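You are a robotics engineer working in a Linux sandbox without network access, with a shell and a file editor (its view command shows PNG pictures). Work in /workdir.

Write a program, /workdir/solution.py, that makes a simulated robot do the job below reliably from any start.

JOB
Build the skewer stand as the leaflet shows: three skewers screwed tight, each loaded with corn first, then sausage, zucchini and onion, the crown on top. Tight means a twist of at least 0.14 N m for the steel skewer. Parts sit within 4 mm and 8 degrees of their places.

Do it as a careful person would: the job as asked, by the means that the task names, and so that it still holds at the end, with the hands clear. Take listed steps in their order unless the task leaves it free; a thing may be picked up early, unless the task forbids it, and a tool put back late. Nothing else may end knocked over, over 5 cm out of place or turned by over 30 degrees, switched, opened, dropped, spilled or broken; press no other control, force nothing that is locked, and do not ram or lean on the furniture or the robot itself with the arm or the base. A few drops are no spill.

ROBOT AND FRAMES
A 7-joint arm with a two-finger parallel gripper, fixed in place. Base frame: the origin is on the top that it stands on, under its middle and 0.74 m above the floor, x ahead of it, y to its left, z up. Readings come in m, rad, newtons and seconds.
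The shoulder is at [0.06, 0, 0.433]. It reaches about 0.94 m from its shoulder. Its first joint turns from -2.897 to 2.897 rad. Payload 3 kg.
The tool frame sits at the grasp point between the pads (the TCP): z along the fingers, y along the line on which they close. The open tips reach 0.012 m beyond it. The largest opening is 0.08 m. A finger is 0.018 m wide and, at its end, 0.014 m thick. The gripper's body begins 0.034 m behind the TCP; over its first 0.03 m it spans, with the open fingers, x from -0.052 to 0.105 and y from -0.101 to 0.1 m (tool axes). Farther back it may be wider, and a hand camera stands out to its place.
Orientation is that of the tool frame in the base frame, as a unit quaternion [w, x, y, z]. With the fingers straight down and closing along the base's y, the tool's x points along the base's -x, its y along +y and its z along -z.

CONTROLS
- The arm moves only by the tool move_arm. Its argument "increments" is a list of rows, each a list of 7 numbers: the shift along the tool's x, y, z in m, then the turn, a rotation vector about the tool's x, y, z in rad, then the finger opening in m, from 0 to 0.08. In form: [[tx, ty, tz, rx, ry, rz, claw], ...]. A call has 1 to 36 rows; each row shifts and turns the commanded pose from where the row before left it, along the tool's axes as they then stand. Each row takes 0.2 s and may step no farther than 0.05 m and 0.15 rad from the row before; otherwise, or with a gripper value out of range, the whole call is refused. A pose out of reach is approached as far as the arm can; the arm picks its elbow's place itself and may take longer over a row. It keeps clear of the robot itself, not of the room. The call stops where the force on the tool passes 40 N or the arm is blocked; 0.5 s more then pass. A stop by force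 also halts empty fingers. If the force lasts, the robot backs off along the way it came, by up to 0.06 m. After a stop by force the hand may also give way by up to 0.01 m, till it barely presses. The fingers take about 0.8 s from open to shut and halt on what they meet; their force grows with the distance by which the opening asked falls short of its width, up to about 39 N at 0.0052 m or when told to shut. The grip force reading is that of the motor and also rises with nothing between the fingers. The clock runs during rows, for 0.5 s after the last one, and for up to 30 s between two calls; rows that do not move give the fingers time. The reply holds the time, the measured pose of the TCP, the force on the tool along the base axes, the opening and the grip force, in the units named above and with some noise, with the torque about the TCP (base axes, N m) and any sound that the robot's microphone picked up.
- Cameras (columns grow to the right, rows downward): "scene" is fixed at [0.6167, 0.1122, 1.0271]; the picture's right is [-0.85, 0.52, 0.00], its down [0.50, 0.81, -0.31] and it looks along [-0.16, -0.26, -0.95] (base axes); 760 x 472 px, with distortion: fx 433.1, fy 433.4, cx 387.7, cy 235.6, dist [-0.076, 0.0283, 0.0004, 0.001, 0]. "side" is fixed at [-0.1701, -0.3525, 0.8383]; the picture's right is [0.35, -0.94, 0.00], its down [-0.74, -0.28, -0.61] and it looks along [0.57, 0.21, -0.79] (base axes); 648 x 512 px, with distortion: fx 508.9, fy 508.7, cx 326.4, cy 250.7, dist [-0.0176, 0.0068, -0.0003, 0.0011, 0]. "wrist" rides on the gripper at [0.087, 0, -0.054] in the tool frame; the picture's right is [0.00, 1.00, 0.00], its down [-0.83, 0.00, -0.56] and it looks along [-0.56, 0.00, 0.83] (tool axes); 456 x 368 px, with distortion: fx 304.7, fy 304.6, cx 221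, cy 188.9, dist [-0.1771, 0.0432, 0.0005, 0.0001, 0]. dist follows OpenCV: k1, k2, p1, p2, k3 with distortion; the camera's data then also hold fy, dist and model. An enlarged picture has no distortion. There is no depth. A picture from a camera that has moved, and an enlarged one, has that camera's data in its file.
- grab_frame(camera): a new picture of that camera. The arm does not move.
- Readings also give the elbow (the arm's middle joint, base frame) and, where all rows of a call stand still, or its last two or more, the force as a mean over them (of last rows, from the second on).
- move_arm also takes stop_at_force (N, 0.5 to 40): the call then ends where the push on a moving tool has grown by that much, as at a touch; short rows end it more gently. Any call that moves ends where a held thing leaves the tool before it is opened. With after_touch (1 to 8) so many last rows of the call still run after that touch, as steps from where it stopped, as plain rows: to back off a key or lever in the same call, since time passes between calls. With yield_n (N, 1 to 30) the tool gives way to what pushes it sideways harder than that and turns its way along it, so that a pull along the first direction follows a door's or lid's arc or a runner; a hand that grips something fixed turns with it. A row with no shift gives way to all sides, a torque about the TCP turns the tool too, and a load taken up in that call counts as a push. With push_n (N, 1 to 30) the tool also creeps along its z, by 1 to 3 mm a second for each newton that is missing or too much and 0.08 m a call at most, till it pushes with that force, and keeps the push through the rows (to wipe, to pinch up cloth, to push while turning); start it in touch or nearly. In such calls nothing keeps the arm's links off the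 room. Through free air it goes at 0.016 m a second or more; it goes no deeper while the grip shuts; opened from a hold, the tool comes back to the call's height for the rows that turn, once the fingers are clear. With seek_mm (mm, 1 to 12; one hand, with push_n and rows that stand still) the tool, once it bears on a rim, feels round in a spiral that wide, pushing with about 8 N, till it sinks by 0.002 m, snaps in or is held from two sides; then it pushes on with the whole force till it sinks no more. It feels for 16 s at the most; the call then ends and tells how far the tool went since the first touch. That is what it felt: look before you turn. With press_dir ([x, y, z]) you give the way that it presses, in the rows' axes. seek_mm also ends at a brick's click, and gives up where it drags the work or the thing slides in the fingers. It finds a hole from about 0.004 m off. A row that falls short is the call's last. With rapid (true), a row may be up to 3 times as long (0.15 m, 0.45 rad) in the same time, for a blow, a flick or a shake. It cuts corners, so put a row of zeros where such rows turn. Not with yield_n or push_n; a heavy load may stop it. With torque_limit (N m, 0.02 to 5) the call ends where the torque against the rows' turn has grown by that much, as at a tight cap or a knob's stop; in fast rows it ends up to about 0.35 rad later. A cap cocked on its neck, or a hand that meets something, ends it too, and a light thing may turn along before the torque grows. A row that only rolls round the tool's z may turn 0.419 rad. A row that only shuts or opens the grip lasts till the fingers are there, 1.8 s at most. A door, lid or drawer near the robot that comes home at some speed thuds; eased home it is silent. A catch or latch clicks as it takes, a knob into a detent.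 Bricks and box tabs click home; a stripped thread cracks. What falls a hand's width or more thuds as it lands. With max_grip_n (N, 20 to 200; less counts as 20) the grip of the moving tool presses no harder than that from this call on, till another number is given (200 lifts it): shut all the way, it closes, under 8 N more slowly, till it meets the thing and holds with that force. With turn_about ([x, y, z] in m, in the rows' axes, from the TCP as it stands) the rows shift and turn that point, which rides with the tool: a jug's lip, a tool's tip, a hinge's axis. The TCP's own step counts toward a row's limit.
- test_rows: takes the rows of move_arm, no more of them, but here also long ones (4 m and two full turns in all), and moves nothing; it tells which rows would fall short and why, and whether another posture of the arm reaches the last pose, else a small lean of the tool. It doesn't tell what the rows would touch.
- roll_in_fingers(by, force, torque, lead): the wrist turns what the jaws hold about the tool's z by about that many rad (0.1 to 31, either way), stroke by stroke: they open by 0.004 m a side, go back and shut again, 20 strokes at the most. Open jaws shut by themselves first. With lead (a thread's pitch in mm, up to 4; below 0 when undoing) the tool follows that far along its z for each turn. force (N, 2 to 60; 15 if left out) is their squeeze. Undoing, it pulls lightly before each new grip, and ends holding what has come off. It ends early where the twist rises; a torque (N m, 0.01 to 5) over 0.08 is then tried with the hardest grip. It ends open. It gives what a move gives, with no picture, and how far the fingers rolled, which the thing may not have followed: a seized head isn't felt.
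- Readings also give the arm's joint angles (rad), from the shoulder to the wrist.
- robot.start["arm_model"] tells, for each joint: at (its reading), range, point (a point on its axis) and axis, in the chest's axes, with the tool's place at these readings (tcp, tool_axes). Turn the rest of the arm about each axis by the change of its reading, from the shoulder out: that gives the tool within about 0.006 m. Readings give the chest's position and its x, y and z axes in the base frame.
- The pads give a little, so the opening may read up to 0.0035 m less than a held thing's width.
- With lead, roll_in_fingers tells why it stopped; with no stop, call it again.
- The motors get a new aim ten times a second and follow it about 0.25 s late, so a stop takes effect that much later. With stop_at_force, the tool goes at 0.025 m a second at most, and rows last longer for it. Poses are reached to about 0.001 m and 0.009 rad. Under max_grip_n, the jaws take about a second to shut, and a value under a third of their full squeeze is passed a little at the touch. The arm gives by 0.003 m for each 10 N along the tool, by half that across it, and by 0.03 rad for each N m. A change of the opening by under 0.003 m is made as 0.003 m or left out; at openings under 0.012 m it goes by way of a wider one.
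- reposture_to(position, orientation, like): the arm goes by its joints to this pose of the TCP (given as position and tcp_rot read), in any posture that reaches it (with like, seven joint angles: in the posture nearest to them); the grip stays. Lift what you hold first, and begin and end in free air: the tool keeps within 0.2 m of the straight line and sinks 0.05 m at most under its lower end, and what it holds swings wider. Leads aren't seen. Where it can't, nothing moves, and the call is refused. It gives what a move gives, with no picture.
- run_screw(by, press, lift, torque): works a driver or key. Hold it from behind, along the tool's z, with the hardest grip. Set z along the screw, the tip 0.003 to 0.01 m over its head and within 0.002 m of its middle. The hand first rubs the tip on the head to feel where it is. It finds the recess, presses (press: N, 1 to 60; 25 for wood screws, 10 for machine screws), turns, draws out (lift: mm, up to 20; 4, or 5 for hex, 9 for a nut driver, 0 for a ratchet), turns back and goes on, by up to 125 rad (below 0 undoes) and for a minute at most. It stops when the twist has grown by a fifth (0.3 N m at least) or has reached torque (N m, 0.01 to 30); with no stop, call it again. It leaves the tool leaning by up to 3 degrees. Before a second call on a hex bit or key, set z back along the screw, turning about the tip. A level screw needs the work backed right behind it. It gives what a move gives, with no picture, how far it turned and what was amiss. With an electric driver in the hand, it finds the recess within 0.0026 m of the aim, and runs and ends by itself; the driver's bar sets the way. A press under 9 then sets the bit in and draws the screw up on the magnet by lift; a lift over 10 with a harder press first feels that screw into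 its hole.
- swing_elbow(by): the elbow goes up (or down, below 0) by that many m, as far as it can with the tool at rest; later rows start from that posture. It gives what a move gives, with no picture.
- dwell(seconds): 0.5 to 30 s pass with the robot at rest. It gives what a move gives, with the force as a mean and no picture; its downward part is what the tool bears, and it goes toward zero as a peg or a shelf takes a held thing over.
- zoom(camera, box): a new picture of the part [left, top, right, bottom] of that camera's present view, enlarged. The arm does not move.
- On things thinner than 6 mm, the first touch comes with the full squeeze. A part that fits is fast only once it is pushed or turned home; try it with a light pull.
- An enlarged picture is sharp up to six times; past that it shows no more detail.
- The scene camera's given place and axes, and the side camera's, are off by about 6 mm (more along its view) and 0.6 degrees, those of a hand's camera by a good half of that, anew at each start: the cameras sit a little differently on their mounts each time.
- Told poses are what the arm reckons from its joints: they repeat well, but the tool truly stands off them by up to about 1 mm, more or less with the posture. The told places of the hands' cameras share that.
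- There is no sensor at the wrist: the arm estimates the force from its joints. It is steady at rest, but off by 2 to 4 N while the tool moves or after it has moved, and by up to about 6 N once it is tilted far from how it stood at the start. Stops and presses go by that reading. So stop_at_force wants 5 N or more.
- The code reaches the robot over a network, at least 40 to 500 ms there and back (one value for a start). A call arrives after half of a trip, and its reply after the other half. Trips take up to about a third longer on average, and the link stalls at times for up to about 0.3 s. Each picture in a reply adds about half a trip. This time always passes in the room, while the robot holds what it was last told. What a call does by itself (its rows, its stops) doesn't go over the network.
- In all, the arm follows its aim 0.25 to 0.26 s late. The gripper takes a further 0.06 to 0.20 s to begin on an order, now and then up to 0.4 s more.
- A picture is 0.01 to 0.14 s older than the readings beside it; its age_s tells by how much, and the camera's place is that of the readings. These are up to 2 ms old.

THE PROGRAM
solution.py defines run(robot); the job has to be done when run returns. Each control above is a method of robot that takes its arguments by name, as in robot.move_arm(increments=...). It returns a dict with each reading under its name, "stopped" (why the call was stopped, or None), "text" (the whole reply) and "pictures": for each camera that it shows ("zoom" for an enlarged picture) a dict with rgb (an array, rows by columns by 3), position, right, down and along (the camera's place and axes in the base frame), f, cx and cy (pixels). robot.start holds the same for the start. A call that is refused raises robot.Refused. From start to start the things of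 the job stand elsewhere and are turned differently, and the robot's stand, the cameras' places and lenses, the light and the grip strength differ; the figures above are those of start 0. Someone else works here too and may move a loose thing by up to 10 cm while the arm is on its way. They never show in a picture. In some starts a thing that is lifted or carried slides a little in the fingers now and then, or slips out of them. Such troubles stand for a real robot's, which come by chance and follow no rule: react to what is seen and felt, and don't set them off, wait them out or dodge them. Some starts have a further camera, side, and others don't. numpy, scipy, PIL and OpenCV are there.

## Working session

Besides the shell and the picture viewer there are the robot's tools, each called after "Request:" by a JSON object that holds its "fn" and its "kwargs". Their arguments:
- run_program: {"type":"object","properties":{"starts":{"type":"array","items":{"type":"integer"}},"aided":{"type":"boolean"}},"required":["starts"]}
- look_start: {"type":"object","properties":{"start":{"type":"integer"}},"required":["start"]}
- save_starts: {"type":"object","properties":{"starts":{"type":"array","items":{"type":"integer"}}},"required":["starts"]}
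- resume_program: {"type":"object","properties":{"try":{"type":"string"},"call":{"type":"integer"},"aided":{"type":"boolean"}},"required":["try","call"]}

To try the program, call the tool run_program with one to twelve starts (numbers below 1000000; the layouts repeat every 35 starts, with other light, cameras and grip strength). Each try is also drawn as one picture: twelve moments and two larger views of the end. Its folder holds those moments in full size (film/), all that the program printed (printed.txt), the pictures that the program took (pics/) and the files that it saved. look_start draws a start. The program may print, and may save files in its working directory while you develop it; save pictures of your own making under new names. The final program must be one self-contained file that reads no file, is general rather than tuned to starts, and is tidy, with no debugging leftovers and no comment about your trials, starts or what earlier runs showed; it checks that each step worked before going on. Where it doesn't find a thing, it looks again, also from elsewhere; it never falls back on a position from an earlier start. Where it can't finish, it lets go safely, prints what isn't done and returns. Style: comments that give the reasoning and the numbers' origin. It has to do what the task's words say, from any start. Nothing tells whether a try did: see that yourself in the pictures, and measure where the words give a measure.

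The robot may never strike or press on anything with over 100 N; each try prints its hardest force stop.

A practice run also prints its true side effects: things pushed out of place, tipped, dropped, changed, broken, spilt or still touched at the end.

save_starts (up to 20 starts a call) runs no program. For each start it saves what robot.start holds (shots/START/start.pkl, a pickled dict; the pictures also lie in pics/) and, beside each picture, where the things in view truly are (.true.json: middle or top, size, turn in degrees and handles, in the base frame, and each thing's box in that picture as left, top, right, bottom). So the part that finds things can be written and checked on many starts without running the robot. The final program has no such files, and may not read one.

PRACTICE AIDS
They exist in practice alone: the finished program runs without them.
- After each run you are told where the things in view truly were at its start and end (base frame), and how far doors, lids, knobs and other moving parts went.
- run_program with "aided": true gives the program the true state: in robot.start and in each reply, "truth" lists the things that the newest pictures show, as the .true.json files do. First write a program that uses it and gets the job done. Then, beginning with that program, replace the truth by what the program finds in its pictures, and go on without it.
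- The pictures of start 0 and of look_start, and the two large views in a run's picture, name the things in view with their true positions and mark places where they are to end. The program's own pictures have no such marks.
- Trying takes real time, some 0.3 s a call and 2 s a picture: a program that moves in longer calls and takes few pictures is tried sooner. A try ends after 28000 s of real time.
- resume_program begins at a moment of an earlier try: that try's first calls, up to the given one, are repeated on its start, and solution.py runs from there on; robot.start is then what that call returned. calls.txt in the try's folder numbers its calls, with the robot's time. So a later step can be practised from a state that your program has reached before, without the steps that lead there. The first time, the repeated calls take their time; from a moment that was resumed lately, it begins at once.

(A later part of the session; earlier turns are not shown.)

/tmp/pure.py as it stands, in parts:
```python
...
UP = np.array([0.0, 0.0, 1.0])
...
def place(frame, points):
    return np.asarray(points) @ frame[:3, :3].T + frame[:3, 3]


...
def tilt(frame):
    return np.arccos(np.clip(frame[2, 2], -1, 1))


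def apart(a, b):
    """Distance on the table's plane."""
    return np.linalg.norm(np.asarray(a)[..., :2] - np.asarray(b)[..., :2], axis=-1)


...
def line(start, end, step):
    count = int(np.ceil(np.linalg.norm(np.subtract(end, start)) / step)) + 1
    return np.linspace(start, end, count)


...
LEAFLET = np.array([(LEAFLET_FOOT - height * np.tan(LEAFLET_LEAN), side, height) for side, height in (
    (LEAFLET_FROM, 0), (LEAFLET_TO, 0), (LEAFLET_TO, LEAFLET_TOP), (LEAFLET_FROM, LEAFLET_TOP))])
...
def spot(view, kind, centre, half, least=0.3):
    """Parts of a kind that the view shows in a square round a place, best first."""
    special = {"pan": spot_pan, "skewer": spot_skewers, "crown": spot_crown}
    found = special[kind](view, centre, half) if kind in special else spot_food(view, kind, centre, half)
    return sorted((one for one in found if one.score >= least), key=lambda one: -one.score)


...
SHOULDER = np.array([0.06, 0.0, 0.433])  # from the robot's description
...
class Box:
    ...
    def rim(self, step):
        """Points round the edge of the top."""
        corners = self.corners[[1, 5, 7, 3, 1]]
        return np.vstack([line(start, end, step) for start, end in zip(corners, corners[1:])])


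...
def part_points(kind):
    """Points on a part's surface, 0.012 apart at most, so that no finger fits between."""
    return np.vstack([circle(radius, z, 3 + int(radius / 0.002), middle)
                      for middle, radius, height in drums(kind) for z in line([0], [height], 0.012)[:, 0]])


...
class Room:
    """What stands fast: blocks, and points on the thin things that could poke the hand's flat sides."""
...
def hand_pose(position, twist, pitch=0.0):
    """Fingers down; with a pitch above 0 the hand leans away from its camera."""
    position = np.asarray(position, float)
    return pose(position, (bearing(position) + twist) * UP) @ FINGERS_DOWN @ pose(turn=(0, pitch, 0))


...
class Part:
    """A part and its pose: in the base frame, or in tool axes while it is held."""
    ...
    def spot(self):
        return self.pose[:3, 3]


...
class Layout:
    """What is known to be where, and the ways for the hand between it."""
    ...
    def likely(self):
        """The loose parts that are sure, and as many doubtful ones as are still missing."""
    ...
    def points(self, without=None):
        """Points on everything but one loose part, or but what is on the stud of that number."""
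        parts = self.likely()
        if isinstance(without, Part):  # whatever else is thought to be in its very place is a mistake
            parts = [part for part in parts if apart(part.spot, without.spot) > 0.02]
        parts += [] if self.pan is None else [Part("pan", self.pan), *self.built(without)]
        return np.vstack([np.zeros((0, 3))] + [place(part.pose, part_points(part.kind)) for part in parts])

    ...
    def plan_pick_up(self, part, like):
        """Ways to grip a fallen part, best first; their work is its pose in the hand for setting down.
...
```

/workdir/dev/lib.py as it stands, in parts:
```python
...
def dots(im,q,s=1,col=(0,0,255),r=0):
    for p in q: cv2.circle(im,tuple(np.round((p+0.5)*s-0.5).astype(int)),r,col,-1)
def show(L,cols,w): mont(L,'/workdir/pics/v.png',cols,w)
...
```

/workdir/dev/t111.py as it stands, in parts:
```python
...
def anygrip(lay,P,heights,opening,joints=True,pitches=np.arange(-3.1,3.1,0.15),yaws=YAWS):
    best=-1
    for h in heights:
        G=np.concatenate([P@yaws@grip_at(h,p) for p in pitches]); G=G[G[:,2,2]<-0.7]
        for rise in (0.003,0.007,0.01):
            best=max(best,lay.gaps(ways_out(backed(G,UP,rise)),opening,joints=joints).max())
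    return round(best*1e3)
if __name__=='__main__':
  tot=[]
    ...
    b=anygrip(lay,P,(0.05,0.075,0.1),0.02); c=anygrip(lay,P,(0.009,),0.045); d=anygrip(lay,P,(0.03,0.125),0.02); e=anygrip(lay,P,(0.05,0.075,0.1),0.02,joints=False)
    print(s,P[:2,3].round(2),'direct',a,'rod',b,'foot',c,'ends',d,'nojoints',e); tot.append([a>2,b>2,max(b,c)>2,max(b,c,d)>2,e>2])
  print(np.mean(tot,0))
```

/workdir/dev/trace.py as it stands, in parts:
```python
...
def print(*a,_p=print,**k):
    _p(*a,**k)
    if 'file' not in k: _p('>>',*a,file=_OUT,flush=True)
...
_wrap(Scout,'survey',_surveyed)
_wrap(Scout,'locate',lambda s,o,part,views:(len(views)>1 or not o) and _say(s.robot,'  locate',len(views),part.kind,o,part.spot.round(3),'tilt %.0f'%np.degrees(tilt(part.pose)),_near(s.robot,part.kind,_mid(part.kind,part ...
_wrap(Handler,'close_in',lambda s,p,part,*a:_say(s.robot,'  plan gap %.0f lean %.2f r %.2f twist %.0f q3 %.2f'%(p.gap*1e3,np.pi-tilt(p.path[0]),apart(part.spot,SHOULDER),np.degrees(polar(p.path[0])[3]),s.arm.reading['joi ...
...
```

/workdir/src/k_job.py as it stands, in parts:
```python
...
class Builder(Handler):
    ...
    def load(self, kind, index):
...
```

```bash
cd /workdir; for s in 112 113 114 115 116 117 118 119; do echo == $s; grep -v "elbow\|examine skewer .* None\|follow_pan\|surveyed\|sink off\|touch z\|reposture" runs/069_start$s/trace.txt | cut -c1-170 | head -42; done
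```

```text
== 112
56/88 SCREW_ON 0
65/105   locate 2 skewer True [ 0.172 -0.393  0.   ] tilt 0 true-est [-0.3 -0.6  0. ] tilt 0
65/105   plan gap 30 lean 0.00 r 0.41 twist -38 q3 0.11
>> Try 1 to screw on skewer 1 failed: dropped on purpose at 0 of 36
106/204   examine skewer [ 0.175 -0.41   0.009] (array([ 0.172, -0.402,  0.008]), 'tilt 62', 'true-est [ 0.5 -3.9  3.2] tilt 62')
109/219   pick up gap 13 lean 0.18 later 1.05
111/222 SET_DOWN
126/261 SCREW_ON 0
131/269   locate 2 skewer True [ 0.104 -0.421  0.   ] tilt 0 true-est [0.  0.2 0. ] tilt 0
131/269   plan gap 30 lean 0.00 r 0.42 twist 99 q3 -0.48
138/281   held o 0.0057 ref-est [-0.5  0.   0. ] now-ref [-0.6  0.   0. ] 0.0 deg s0.96 true-est [0.3 0.8 0.1] tilt 1
146/327   skewer [(0.092, -77.0, 0)]
146/327 SCREW_ON 1
151/334   locate 2 skewer True [ 0.031 -0.356  0.   ] tilt 0 true-est [243.7  53.4  14. ] tilt 0
151/334   plan gap 30 lean 0.15 r 0.36 twist 162 q3 -0.93
157/342   !  heard: thud z 0.3307 F [-2.5, 0.0, -1.2]
>> Try 1 to screw on skewer 2 failed: dropped on purpose at 1 of 17
198/449   examine skewer [ 0.023 -0.399  0.009] (array([ 0.025, -0.388,  0.018]), 'tilt 96', 'true-est [262.3 162.1  82.1] tilt 0')
202/468   pick up gap 28 lean 0.48 later 1.20
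204/472 SET_DOWN
218/506 SCREW_ON 1
223/513   locate 2 skewer True [ 0.42  -0.029  0.   ] tilt 0 true-est [ 0.5 -0.6  0. ] tilt 0
223/513   plan gap 30 lean 0.15 r 0.36 twist 155 q3 0.94
227/519   ! stopped in row 5: the held thing left the tool z 0.2021 F [-1.3, 0.8, -1.8]
>> Try 2 to screw on skewer 2 failed: stopped in row 5: the held thing left the tool; the commanded pose is now the measured one
251/562 SCREW_ON 1
256/569   locate 2 skewer True [ 0.426 -0.033  0.   ] tilt 0 true-est [0.8 0.2 0. ] tilt 0
256/569   plan gap 30 lean 0.15 r 0.37 twist 13 q3 -0.51
264/581   held o 0.0057 ref-est [-1.3  0.2 -0.2] now-ref [-0.  0. -0.] 0.0 deg s0.88 true-est [ 1.9  0.1 -0.1] tilt 1
269/586   held o 0.0057 ref-est [-1.3  0.2 -0.2] now-ref [ 0.1 -0.   0. ] 0.0 deg s0.88 true-est [ 1.7 -0.5  0.2] tilt 0
285/679   skewer [(0.092, 103.0, 0)]
285/679 SCREW_ON 2
290/686   locate 2 skewer True [-0.01  -0.422  0.   ] tilt 0 true-est [284.8 119.2  14. ] tilt 0
290/686   plan gap 30 lean 0.00 r 0.43 twist 99 q3 -0.46
296/696   !  heard: thud z 0.3315 F [-1.8, -0.8, -0.5]
>> Try 1 to screw on skewer 3 failed: dropped on purpose at 14 of 24
343/830   examine skewer [ 0.276 -0.356  0.014] (array([ 0.27 , -0.357,  0.025]), 'tilt 92', 'true-est [-52.2   1.2  70.1] tilt 0')
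346/850   pick up gap 9 lean 0.56 later 1.05
348/853 SET_DOWN
364/890 SCREW_ON 2
369/897   locate 2 skewer True [ 0.41  -0.028  0.   ] tilt 0 true-est [-135.1 -275.1   14. ] tilt 0
369/897   plan gap 30 lean 0.15 r 0.35 twist 12 q3 -0.10
== 113
60/117 SCREW_ON 0
65/127   locate 2 skewer True [0.421 0.181 0.   ] tilt 0 true-est [1.3 1.4 0. ] tilt 0
65/127   plan gap 30 lean 0.00 r 0.40 twist -57 q3 0.20
>> Try 1 to screw on skewer 1 failed: dropped on purpose at 36 of 39
336/946 SCREW_ON 0
341/956   locate 2 skewer True [0.415 0.073 0.   ] tilt 0 true-est [-60.6 -19.8   0. ] tilt 0
341/956   plan gap 30 lean 0.15 r 0.36 twist 161 q3 -0.19
348/968   held o 0.0057 ref-est [-0.5  0.1  0.1] now-ref [ 1.2  0.5 -0.2] 0.0 deg s0.21 true-est [ -1.8  -2.6 -20.3] tilt 0
>> Try 2 to screw on skewer 1 failed: the skewer has slid in the fingers
357/983 SET_DOWN
363/1001 SCREW_ON 0
369/1017   locate 2 skewer True [0.353 0.052 0.   ] tilt 0 true-est [1.2 1.3 0. ] tilt 0
369/1017   plan gap 30 lean 0.30 r 0.30 twist -10 q3 -0.21
375/1031   ! stopped in row 23: the force on the tool passed its limit at 40 N (the readings are from after the stop) z 0.2915 F [-0.5, -2.1, 3.0]
>> Try 3 to screw on skewer 1 failed: stopped in row 23: the force on the tool passed its limit at 40 N (the readings are from after the stop); the commanded pose is now 
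383/1044 SET_DOWN
389/1061 SCREW_ON 0
394/1073   locate 2 skewer True [0.007 0.471 0.   ] tilt 0 true-est [ 269.5 -180.9   17. ] tilt 0
394/1073   plan gap 30 lean 0.00 r 0.47 twist -75 q3 0.30
400/1085   ! stopped in row 15: the force on the tool passed its limit at 42 N (the readings are from after the stop) z 0.2861 F [-2.0, -0.5, 0.5]
>> Try 4 to screw on skewer 1 failed: stopped in row 15: the force on the tool passed its limit at 42 N (the readings are from after the stop); the commanded pose is now 
>> FAILED screw on skewer 1
400/1085 END real 655 cpu 47
== 114
56/96 SCREW_ON 0
65/115   locate 2 skewer True [ 0.176 -0.416  0.   ] tilt 0 true-est [ 0.3 -0.6  0. ] tilt 0
65/115   plan gap 30 lean 0.00 r 0.43 twist 22 q3 0.02
71/126   !  heard: thud z 0.331 F [-1.6, 0.9, 0.5]
>> Try 1 to screw on skewer 1 failed: dropped on purpose at 12 of 28
105/219   examine skewer [ 0.203 -0.389  0.009] (array([ 0.212, -0.384,  0.024]), 'tilt 98', 'true-est [-1.9 -1.5 -3.7] tilt 95')
>> Try 2 to screw on skewer 1 failed: there is no way to grip the fallen skewer
114/234 SCREW_ON 0
119/242   locate 2 skewer True [ 0.115 -0.402  0.   ] tilt 0 true-est [ 0.3 -0.7  0. ] tilt 0
119/242   plan gap 30 lean 0.00 r 0.41 twist 52 q3 -0.52
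126/256   held o 0.0056 ref-est [0.1 0.5 0. ] now-ref [-0.5 -0.   0. ] 0.0 deg s1.00 true-est [-1.2 -0.3 -0.6] tilt 0
134/304   skewer [(0.092, -5.0, 0)]
134/304 SCREW_ON 1
143/319   locate 2 skewer True [ 0.052 -0.415  0.   ] tilt 0 true-est [ 91.   -8.4 -69. ] tilt 95
143/319   plan gap 30 lean 0.00 r 0.41 twist 91 q3 -0.62
149/332   !  heard: thud z 0.3315 F [0.2, 0.3, -0.2]
>> Try 1 to screw on skewer 2 failed: dropped on purpose at 17 of 24
374/986   examine skewer [ 0.17  -0.409  0.014] (array([ 0.197, -0.394,  0.006]), 'tilt 92', 'true-est [14.4  8.9  5.4] tilt 95')
>> Try 2 to screw on skewer 2 failed: there is no way to grip the fallen skewer
383/1000 SCREW_ON 1
391/1018   examine skewer [ 0.205 -0.389  0.009] (array([ 0.212, -0.383,  0.019]), 'tilt 97', 'true-est [-2.2 -1.5 -0.4] tilt 95')
394/1033   pick up gap 21 lean 0.52 later 1.20
396/1036 SET_DOWN
408/1069   locate 2 skewer True [ 0.018 -0.39   0.   ] tilt 0 true-est [ 0. -0.  0.] tilt 0
408/1069   plan gap 30 lean 0.15 r 0.39 twist 21 q3 0.43
416/1083   held o 0.0056 ref-est [-0.2  0.5 -0. ] now-ref [-0.   0.2 -0. ] 0.0 deg s0.81 true-est [ 0.2  0.6 -0.1] tilt 0
432/1177   skewer [(0.092, -58.0, 0)]
432/1177 SCREW_ON 2
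>> Try 1 to screw on skewer 3 failed: the skewer is not where it was
729/2049 SCREW_ON 2
>> Try 2 to screw on skewer 3 failed: the skewer is not where it was
1019/2883 SCREW_ON 2
>> Try 3 to screw on skewer 3 failed: the skewer is not where it was
1322/3777 SCREW_ON 2
>> Try 4 to screw on skewer 3 failed: the skewer is not where it was
>> FAILED screw on skewer 3
1617/4641 END real 2411 cpu 161
== 115
56/80 SCREW_ON 0
61/89   locate 2 skewer True [ 0.202 -0.401  0.   ] tilt 0 true-est [-0.   0.7  0. ] tilt 0
61/89   plan gap 30 lean 0.00 r 0.43 twist -12 q3 -0.72
67/102   !  heard: thud z 0.331 F [0.6, -1.1, -0.5]
>> Try 1 to screw on skewer 1 failed: dropped on purpose at 25 of 34
394/950 SCREW_ON 0
399/958   locate 2 skewer True [ 0.134 -0.356  0.   ] tilt 0 true-est [ 0.3 -0.1  0. ] tilt 0
399/958   plan gap 30 lean 0.15 r 0.36 twist 161 q3 -0.15
406/967   held o 0.0057 ref-est [-0.3 -0.   0. ] now-ref [-0.4 -0.2  0.1] 0.0 deg s0.96 true-est [-0.7  0.9 -0.2] tilt 0
412/973   held o 0.0056 ref-est [-0.3 -0.   0. ] now-ref [-0.4 -0.2  0.1] 0.0 deg s0.98 true-est [-0.3  0.1 -0.1] tilt 0
418/978   held o 0.0056 ref-est [-0.3 -0.   0. ] now-ref [-0.5 -0.2  0.1] 0.0 deg s0.94 true-est [-0.2  0.7 -0.1] tilt 0
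425/984   held o 0.0056 ref-est [-0.3 -0.   0. ] now-ref [-0.5 -0.2  0.1] 0.0 deg s0.98 true-est [-0.4  1.   0.1] tilt 0
432/990   held o 0.0056 ref-est [-0.3 -0.   0. ] now-ref [-0.7 -0.3  0.1] 0.0 deg s0.98 true-est [-0.6  0.9 -0.1] tilt 0
439/997   held o 0.0056 ref-est [-0.3 -0.   0. ] now-ref [-0.7 -0.2  0.1] 0.0 deg s0.96 true-est [-0.9  0.3 -0.3] tilt 0
446/1003   held o 0.0056 ref-est [-0.3 -0.   0. ] now-ref [-0.7 -0.2  0.1] 0.0 deg s0.94 true-est [-1.2  0.4 -0.4] tilt 0
453/1009   held o 0.0056 ref-est [-0.3 -0.   0. ] now-ref [-0.7 -0.2  0.1] 0.0 deg s0.98 true-est [-0.9  0.6 -0.4] tilt 0
460/1016   held o 0.0056 ref-est [-0.3 -0.2  0. ] now-ref [-0.1 -0.   0. ] 0.0 deg s0.96 true-est [ 0.6 -0.  -0. ] tilt 0
467/1022   held o 0.0056 ref-est [-0.3 -0.2  0. ] now-ref [-0.1 -0.   0. ] 0.0 deg s0.96 true-est [ 0.2  0.9 -0.1] tilt 0
474/1028   held o 0.0056 ref-est [-0.3 -0.2  0. ] now-ref [-0.1 -0.   0. ] 0.0 deg s0.98 true-est [0.2 0.2 0.1] tilt 0
481/1034   held o 0.0056 ref-est [-0.3 -0.2  0. ] now-ref [-0.1 -0.   0. ] 0.0 deg s0.96 true-est [-0.3 -0.2 -0.2] tilt 0
485/1039   held o 0.0056 ref-est [-0.3 -0.2  0. ] now-ref [-0.2 -0.1  0. ] 0.0 deg s0.96 true-est [0.1 0.2 0.5] tilt 0
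490/1044   held o 0.0056 ref-est [-0.3 -0.2  0. ] now-ref [-0.2 -0.   0. ] 0.0 deg s0.96 true-est [ 0.1  0.4 -0.1] tilt 1
494/1049   held o 0.0056 ref-est [-0.3 -0.2  0. ] now-ref [-0.3 -0.1  0. ] 0.0 deg s0.98 true-est [-0.5  0.6 -0. ] tilt 1
499/1054   held o 0.0056 ref-est [-0.3 -0.2  0. ] now-ref [-0.3 -0.1  0.1] 0.0 deg s0.96 true-est [ 0.4  0.5 -0.1] tilt 0
504/1060   held o 0.0056 ref-est [-0.3 -0.2  0. ] now-ref [-0.4 -0.1  0.1] 0.0 deg s0.98 true-est [0.2 0.4 0.4] tilt 0
>> Try 2 to screw on skewer 1 failed: the skewer does not go on
518/1077 SET_DOWN
521/1084   ! stopped in row 1: the held thing left the tool z 0.1965 F [0.6, -0.8, 0.0]
523/1086 SCREW_ON 0
>> Try 3 to screw on skewer 1 failed: the skewer is not where it was
535/1102 SCREW_ON 0
540/1110   locate 2 skewer True [-0.003 -0.325  0.   ] tilt 0 true-est [297.9  33.4   8. ] tilt 0
540/1110   plan gap 30 lean 0.15 r 0.33 twist 161 q3 -0.61
547/1120   held o 0.0057 ref-est [ 0.2 -0.1 -0. ] now-ref [-0.4 -0.1  0.1] 0.0 deg s0.98 true-est [-12.5 -22.4 -24.1] tilt 0
551/1124   held o 0.0057 ref-est [ 0.2 -0.1 -0. ] now-ref [-0.4 -0.1  0.1] 0.0 deg s0.96 true-est [-11.4 -22.7 -24.6] tilt 0
558/1130   held o 0.0057 ref-est [ 0.2 -0.1 -0. ] now-ref [-0.5 -0.   0.1] 0.0 deg s0.96 true-est [-13.5 -22.1 -25. ] tilt 0
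565/1137   held o 0.0057 ref-est [ 0.2 -0.1 -0. ] now-ref [-0.5 -0.1  0.1] 0.0 deg s0.94 true-est [-10.8 -23.5 -25.1] tilt 0
572/1143   held o 0.0057 ref-est [ 0.2 -0.1 -0. ] now-ref [-0.7 -0.1  0.1] 0.0 deg s0.98 true-est [-11.6 -22.4 -25. ] tilt 0
576/1147   held o 0.0057 ref-est [ 0.2 -0.1 -0. ] now-ref [-0.7 -0.1  0.1] 0.0 deg s0.96 true-est [-12.1 -23.9 -25.4] tilt 0
580/1152   held o 0.0057 ref-est [ 0.2 -0.1 -0. ] now-ref [-0.1 -0.   0. ] 0.0 deg s0.98 true-est [-11.  -21.8 -25.3] tilt 0
584/1156   held o 0.0057 ref-est [ 0.2 -0.1 -0. ] now-ref [-0.1  0.   0. ] 0.0 deg s0.96 true-est [-13.4 -23.3 -24.7] tilt 0
588/1160   held o 0.0057 ref-est [ 0.2 -0.1 -0. ] now-ref [-0.1  0.   0. ] 0.0 deg s0.96 true-est [-14.3 -22.  -24.7] tilt 0
== 116
57/90 SCREW_ON 0
62/99   locate 2 skewer True [ 0.244 -0.342  0.   ] tilt 0 true-est [-0.2  0.7  0. ] tilt 0
62/99   plan gap 29 lean 0.00 r 0.39 twist -36 q3 -0.71
68/113   !  heard: thud z 0.1681 F [-1.0, -0.2, 0.6]
>> Try 1 to screw on skewer 1 failed: dropped on purpose at 32 of 35
378/933 SCREW_ON 0
383/941   locate 2 skewer True [ 0.24  -0.413  0.   ] tilt 0 true-est [0.1 1.2 0. ] tilt 0
383/941   plan gap 30 lean 0.00 r 0.45 twist 111 q3 -0.16
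389/950   ! stopped in row 16: the force on the tool passed its limit at 40 N (the readings are from after the stop) z 0.2925 F [-2.8, 0.6, 1.3]
>> Try 2 to screw on skewer 1 failed: stopped in row 16: the force on the tool passed its limit at 40 N (the readings are from after the stop); the commanded pose is now 
397/960 SET_DOWN
403/976 SCREW_ON 0
408/983   locate 2 skewer True [ 0.452 -0.06   0.   ] tilt 0 true-est [0.6 0.1 0. ] tilt 0
408/983   plan gap 30 lean 0.00 r 0.40 twist -6 q3 0.47
414/993   ! stopped in row 17: the force on the tool passed its limit at 40 N (the readings are from after the stop) z 0.2936 F [-2.4, 1.0, -0.1]
>> Try 3 to screw on skewer 1 failed: stopped in row 17: the force on the tool passed its limit at 40 N (the readings are from after the stop); the commanded pose is now 
422/1003 SET_DOWN
424/1006   ! stopped in row 11: the held thing left the tool heard: thud z 0.2401 F [-2.1, -0.4, -0.8]
>> Try 4 to screw on skewer 1 failed: stopped in row 11: the held thing left the tool; the commanded pose is now the measured one
>> FAILED screw on skewer 1
424/1006 END real 650 cpu 47
== 117
59/89 SCREW_ON 0
64/99   locate 2 skewer True [ 0.199 -0.367  0.   ] tilt 0 true-est [0.4 0.4 0. ] tilt 0
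64/99   plan gap 30 lean 0.00 r 0.39 twist 122 q3 -0.49
70/107   !  heard: thud z 0.3311 F [0.2, 0.7, 0.6]
>> Try 1 to screw on skewer 1 failed: dropped on purpose at 5 of 15
83/140   examine skewer [ 0.193 -0.348  0.009] (array([ 0.203, -0.347,  0.013]), 'tilt 95', 'true-est [4.  0.8 2.6] tilt 95')
>> Try 2 to screw on skewer 1 failed: there is no way to grip the fallen skewer
92/151 SCREW_ON 0
97/158   locate 2 skewer True [ 0.144 -0.436  0.   ] tilt 0 true-est [-35.6  70.4   0. ] tilt 0
97/158   plan gap 30 lean 0.00 r 0.44 twist -26 q3 -0.24
103/170   ! stopped in row 31: the held thing left the tool heard: thud z 0.3321 F [-1.3, -1.2, 0.8]
>> Try 3 to screw on skewer 1 failed: stopped in row 31: the held thing left the tool; the commanded pose is now the measured one
159/315   examine skewer [ 0.203 -0.345  0.009] (array([ 0.207, -0.346,  0.012]), 'tilt 92', 'true-est [-0.4  0.   0.1] tilt 95')
162/330   pick up gap 5 lean 0.13 later 1.50
164/333 SET_DOWN
178/364 SCREW_ON 0
183/372   locate 2 skewer True [ 0.107 -0.367  0.   ] tilt 0 true-est [1.  0.7 0. ] tilt 0
183/372   plan gap 30 lean 0.15 r 0.37 twist 15 q3 -0.18
190/382   held o 0.0057 ref-est [ 0.5 -1.4  0.1] now-ref [0.3 0.2 0. ] 0.0 deg s0.98 true-est [ 0.9 -0.1  1. ] tilt 0
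190/382   pan moved [-0.4  0.5] -0.06 deg
209/468   skewer [(0.092, -74.0, 0)]
209/468 SCREW_ON 1
214/475   locate 2 skewer True [ 0.002 -0.353  0.   ] tilt 0 true-est [0.5 0.7 0. ] tilt 0
214/475   plan gap 30 lean 0.15 r 0.36 twist 159 q3 -0.50
220/482   !  heard: thud z 0.3313 F [-1.5, 1.0, -0.2]
>> Try 1 to screw on skewer 2 failed: dropped on purpose at 4 of 16
276/629   examine skewer [ 0.045 -0.389  0.009] (array([ 0.052, -0.388,  0.013]), 'tilt 88', 'true-est [1.  1.4 2.7] tilt 87')
279/644   pick up gap 13 lean 0.35 later 1.20
281/647 SET_DOWN
295/678 SCREW_ON 1
300/685   locate 2 skewer True [-0.005 -0.39   0.   ] tilt 0 true-est [0.1 0.3 0. ] tilt 0
300/685   plan gap 30 lean 0.00 r 0.40 twist 69 q3 -0.40
307/695   held o 0.0057 ref-est [ 0.3 -1.  -0. ] now-ref [0.1 0.  0. ] 0.0 deg s0.88 true-est [ 0.8 -0.1  0.4] tilt 0
320/746   skewer [(0.092, -158.0, 0)]
320/746 SCREW_ON 2
417/1015   examine skewer [ 0.266 -0.356  0.014] (array([ 0.276, -0.337,  0.022]), 'tilt 88', 'true-est [88.  40.8 66.7] tilt 0')
420/1030   pick up gap 30 lean 0.48 later 1.05
422/1033 SET_DOWN
434/1061   locate 2 skewer True [ 0.033 -0.39   0.   ] tilt 0 true-est [259.4  85.7  14. ] tilt 0
434/1061   plan gap 30 lean 0.15 r 0.39 twist 154 q3 -1.96
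440/1068   !  heard: thud z 0.3311 F [-1.9, 0.8, 0.6]
>> Try 1 to screw on skewer 3 failed: dropped on purpose at 1 of 18
== 118
56/104 SCREW_ON 0
62/117   locate 2 skewer True [ 0.116 -0.431  0.   ] tilt 0 true-est [0.6 0.6 0. ] tilt 0
62/117   plan gap 29 lean 0.00 r 0.43 twist -45 q3 -0.40
68/127   !  heard: thud z 0.331 F [-1.0, -1.7, 3.3]
>> Try 1 to screw on skewer 1 failed: dropped on purpose at 3 of 38
88/193   examine skewer [ 0.107 -0.392  0.009] (array([ 0.111, -0.397,  0.018]), 'tilt 96', 'true-est [-0.   1.7 -0.5] tilt 95')
91/207   pick up gap 29 lean 0.09 later 1.65
93/211 SET_DOWN
95/218   ! stopped in row 32: the held thing left the tool heard: thud z 0.2211 F [-2.9, 1.0, 5.3]
>> Try 2 to screw on skewer 1 failed: stopped in row 32: the held thing left the tool; the commanded pose is now the measured one
108/253   examine skewer [0.375 0.    0.009] (array([ 0.388, -0.001,  0.018]), 'tilt 96', 'true-est [-0.   0.3 -1.8] tilt 95')
111/270   pick up gap 30 lean 0.20 later 1.65
113/275 SET_DOWN
128/315 SCREW_ON 0
133/325   locate 2 skewer True [ 0.056 -0.444  0.   ] tilt 0 true-est [0.7 1.  0. ] tilt 0
133/325   plan gap 30 lean 0.00 r 0.44 twist 53 q3 -0.29
140/340   held o 0.0055 ref-est [ 0.1 -0.5 -0. ] now-ref [-0.3  0.   0. ] 0.0 deg s0.98 true-est [-0.1  0.8  0.4] tilt 0
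151/391   skewer [(0.092, -9.0, 0)]
151/391 SCREW_ON 1
156/399   locate 2 skewer True [-0.018 -0.446  0.   ] tilt 0 true-est [334.5 142.2  14. ] tilt 0
156/399   plan gap 30 lean 0.00 r 0.45 twist 160 q3 -0.61
162/409   !  heard: thud z 0.3317 F [-0.3, -1.6, 1.4]
>> Try 1 to screw on skewer 2 failed: dropped on purpose at 2 of 15
194/509   examine skewer [ 0.018 -0.426  0.009] (array([ 0.008, -0.423,  0.015]), 'tilt 94', 'true-est [237.4 148.4  82.3] tilt 0')
>> Try 2 to screw on skewer 2 failed: there is no way to grip the fallen skewer
203/526 SCREW_ON 1
208/534   locate 2 skewer True [ 0.447 -0.014  0.   ] tilt 0 true-est [0.5 0.3 0. ] tilt 0
208/534   plan gap 30 lean 0.00 r 0.39 twist -35 q3 0.26
215/549   held o 0.0055 ref-est [ 0.2 -0.5  0. ] now-ref [-0.4  0.   0. ] 0.0 deg s0.94 true-est [0.2 0.6 0.5] tilt 0
224/597   skewer [(0.092, 173.0, 0)]
224/597 SCREW_ON 2
>> Try 1 to screw on skewer 3 failed: the skewer is not where it was
296/797 SCREW_ON 2
441/1267   examine skewer [ 0.021 -0.426  0.014] (array([ 0.008, -0.423,  0.01 ]), 'tilt 92', 'true-est [163.1 147.8  85.1] tilt 0')
>> Try 2 to screw on skewer 3 failed: there is no way to grip the fallen skewer
450/1283 SCREW_ON 2
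594/1752   examine skewer [ 0.022 -0.424  0.014] (array([ 0.007, -0.423,  0.016]), 'tilt 95', 'true-est [163.7 147.4  82.5] tilt 0')
>> Try 3 to screw on skewer 3 failed: there is no way to grip the fallen skewer
603/1768 SCREW_ON 2
652/1916   examine skewer [ 0.016 -0.427  0.009] (array([ 0.007, -0.423,  0.014]), 'tilt 94', 'true-est [163.7 147.8  83.6] tilt 0')
>> Try 4 to screw on skewer 3 failed: there is no way to grip the fallen skewer
>> FAILED screw on skewer 3
== 119
62/117 SCREW_ON 0
67/128   locate 2 skewer True [0.397 0.222 0.   ] tilt 0 true-est [-0.6  0.1  0. ] tilt 0
67/128   plan gap 30 lean 0.00 r 0.40 twist -33 q3 -0.29
73/141   !  heard: thud z 0.3305 F [1.7, -1.7, -1.3]
>> Try 1 to screw on skewer 1 failed: dropped on purpose at 10 of 37
93/198   examine skewer [0.377 0.282 0.009] (array([0.377, 0.27 , 0.01 ]), 'tilt 75', 'true-est [-0.8  4.6 -1.5] tilt 79')
96/216   pick up gap 12 lean 0.52 later 0.90
98/220 SET_DOWN
114/261 SCREW_ON 0
119/273   locate 2 skewer True [0.345 0.162 0.   ] tilt 0 true-est [-0.7  0.3  0. ] tilt 0
119/273   plan gap 28 lean 0.30 r 0.33 twist 15 q3 -0.56
126/288   held o 0.0058 ref-est [ 0.2 -0.1  0.1] now-ref [0.2 0.2 0. ] 0.0 deg s0.88 true-est [ 0.2  0.6 -0.3] tilt 0
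143/377   skewer [(0.092, 35.0, 0)]
143/377 SCREW_ON 1
148/386   locate 2 skewer True [0.369 0.096 0.   ] tilt 0 true-est [-73.5 257.5  14. ] tilt 0
148/386   plan gap 30 lean 0.30 r 0.32 twist 155 q3 -0.69
154/399   !  heard: thud z 0.2485 F [0.8, 0.7, 1.3]
>> Try 1 to screw on skewer 2 failed: dropped on purpose at 10 of 15
424/1238 SCREW_ON 1
429/1246   locate 2 skewer True [0.001 0.509 0.   ] tilt 0 true-est [-0.3  1.2  0. ] tilt 0
429/1246   plan gap 30 lean 0.00 r 0.51 twist -22 q3 -0.13
436/1262   held o 0.0058 ref-est [-0.5 -0.  -0. ] now-ref [-0.4  0.  -0. ] 0.0 deg s0.92 true-est [-1.2 -0.7 -0. ] tilt 0
447/1314   skewer [(0.092, 12.0, 0)]
447/1314 SCREW_ON 2
>> Try 1 to screw on skewer 3 failed: no skewer is to be seen
717/2153 SCREW_ON 2
>> Try 2 to screw on skewer 3 failed: no skewer is to be seen
981/2974 SCREW_ON 2
>> Try 3 to screw on skewer 3 failed: no skewer is to be seen
1231/3755 SCREW_ON 2
>> Try 4 to screw on skewer 3 failed: no skewer is to be seen
>> FAILED screw on skewer 3
1483/4545 END real 2410 cpu 143
```

```bash
cd /workdir/dev && cat > t113.py <<'EOF'
from t111 import *
def layout_of(st):
    L=Layout(Room(*st['room']),st['pan']); L.order=st['order']; L.stacks=[list(x) for x in st['stacks']]; L.loose=[Part(*p) for p in st['loose']]; return L
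def fallen_cases(pat='069_*'):
    for f in sorted(glob.glob(f'/workdir/runs/{pat}/fallen.pkl')):
        for k,(st,kind,P) in enumerate(pickle.load(open(f,'rb'))):
            L=layout_of(st); L.loose=[p for p in L.loose if apart(p.spot,P[:3,3])>0.03]; yield f.split('/')[-2]+':%d'%k,L,kind,P
def sketch(L,P,tag):
    im=np.full((330,330,3),255,np.uint8); c=P[:2,3]; q=lambda p:((np.asarray(p)[...,:2]-c)*(1,-1)*500+165)
    dots(im,q(L.points()),col=(0,0,0)); dots(im,q(place(P,part_points('skewer'))),col=(0,0,255)); r=L.room
    for b in (r.card,r.plate,r.board): dots(im,q(b.rim(0.004)),col=(200,100,0))
    dots(im,q(place(r.frames[0],line(LEAFLET[0],LEAFLET[1],0.003))),col=(0,160,0)); dots(im,q(SHOULDER[None]),col=(0,160,0),r=4)
    for p in L.likely():
        if p.kind=='skewer': dots(im,q(p.spot[None]),col=(255,0,255),r=3)
    cv2.putText(im,tag,(3,14),0,0.45,(0,0,0)); return im
if __name__=='__main__':
    I=[]
    for tag,lay,kind,P in fallen_cases():
        like=hand_pose(P[:3,3]+0.3*UP,0); plans=lay.plan_pick_up(Part('skewer',P),like)
        a=round(max([p.gap for p in plans],default=-1)*1e3)
        b=anygrip(lay,P,(0.05,0.075,0.1),0.02); c=anygrip(lay,P,(0.009,),0.045); d=anygrip(lay,P,(0.03,0.125),0.02); e=anygrip(lay,P,(0.05,0.075,0.1),0.02,joints=False)
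        print(tag,P[:3,3].round(3),'tilt %.0f'%np.degrees(tilt(P)),'direct',a,'rod',b,'foot',c,'ends',d,'nojoints',e)
        if a<0: I.append(sketch(lay,P,tag))
    show(I,4,330)
EOF
OMP_NUM_THREADS=1 python3 t113.py
```

```text
069_start112:0 [ 0.172 -0.402  0.008] tilt 62 direct 24 rod 23 foot 6 ends 13 nojoints 23
069_start112:1 [ 0.025 -0.388  0.018] tilt 96 direct 30 rod 30 foot 30 ends 30 nojoints 30
069_start112:2 [ 0.27  -0.357  0.025] tilt 92 direct 10 rod 12 foot -1 ends 7 nojoints 12
069_start114:0 [ 0.212 -0.384  0.024] tilt 98 direct -1000 rod 21 foot 30 ends 28 nojoints 21
069_start114:1 [ 0.197 -0.394  0.006] tilt 92 direct -1000 rod 11 foot 14 ends 10 nojoints 11
069_start114:2 [ 0.212 -0.383  0.019] tilt 97 direct 27 rod 30 foot 30 ends 30 nojoints 30
069_start117:0 [ 0.203 -0.347  0.013] tilt 95 direct -1000 rod 6 foot 25 ends 16 nojoints 6
069_start117:1 [ 0.207 -0.346  0.012] tilt 92 direct 5 rod 18 foot 21 ends 19 nojoints 18
069_start117:2 [ 0.052 -0.388  0.013] tilt 88 direct 26 rod 30 foot 30 ends 30 nojoints 30
069_start117:3 [ 0.276 -0.337  0.022] tilt 88 direct 30 rod 30 foot 4 ends 30 nojoints 30
069_start117:4 [ 0.02  -0.427  0.019] tilt 97 direct 27 rod 30 foot 30 ends 30 nojoints 30
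069_start118:0 [ 0.111 -0.397  0.018] tilt 96 direct 29 rod 30 foot 8 ends 28 nojoints 30
069_start118:1 [ 0.388 -0.001  0.018] tilt 96 direct 30 rod 30 foot 30 ends 30 nojoints 30
069_start118:2 [ 0.008 -0.423  0.015] tilt 94 direct -1000 rod 30 foot 30 ends 30 nojoints 30
069_start118:3 [ 0.008 -0.423  0.01 ] tilt 92 direct -1000 rod 30 foot 30 ends 30 nojoints 30
069_start118:4 [ 0.007 -0.423  0.016] tilt 95 direct -1000 rod 30 foot 30 ends 30 nojoints 30
069_start118:5 [ 0.007 -0.423  0.014] tilt 94 direct -1000 rod 30 foot 30 ends 30 nojoints 30
069_start119:0 [0.377 0.27  0.01 ] tilt 75 direct 19 rod 17 foot 17 ends 16 nojoints 17
```

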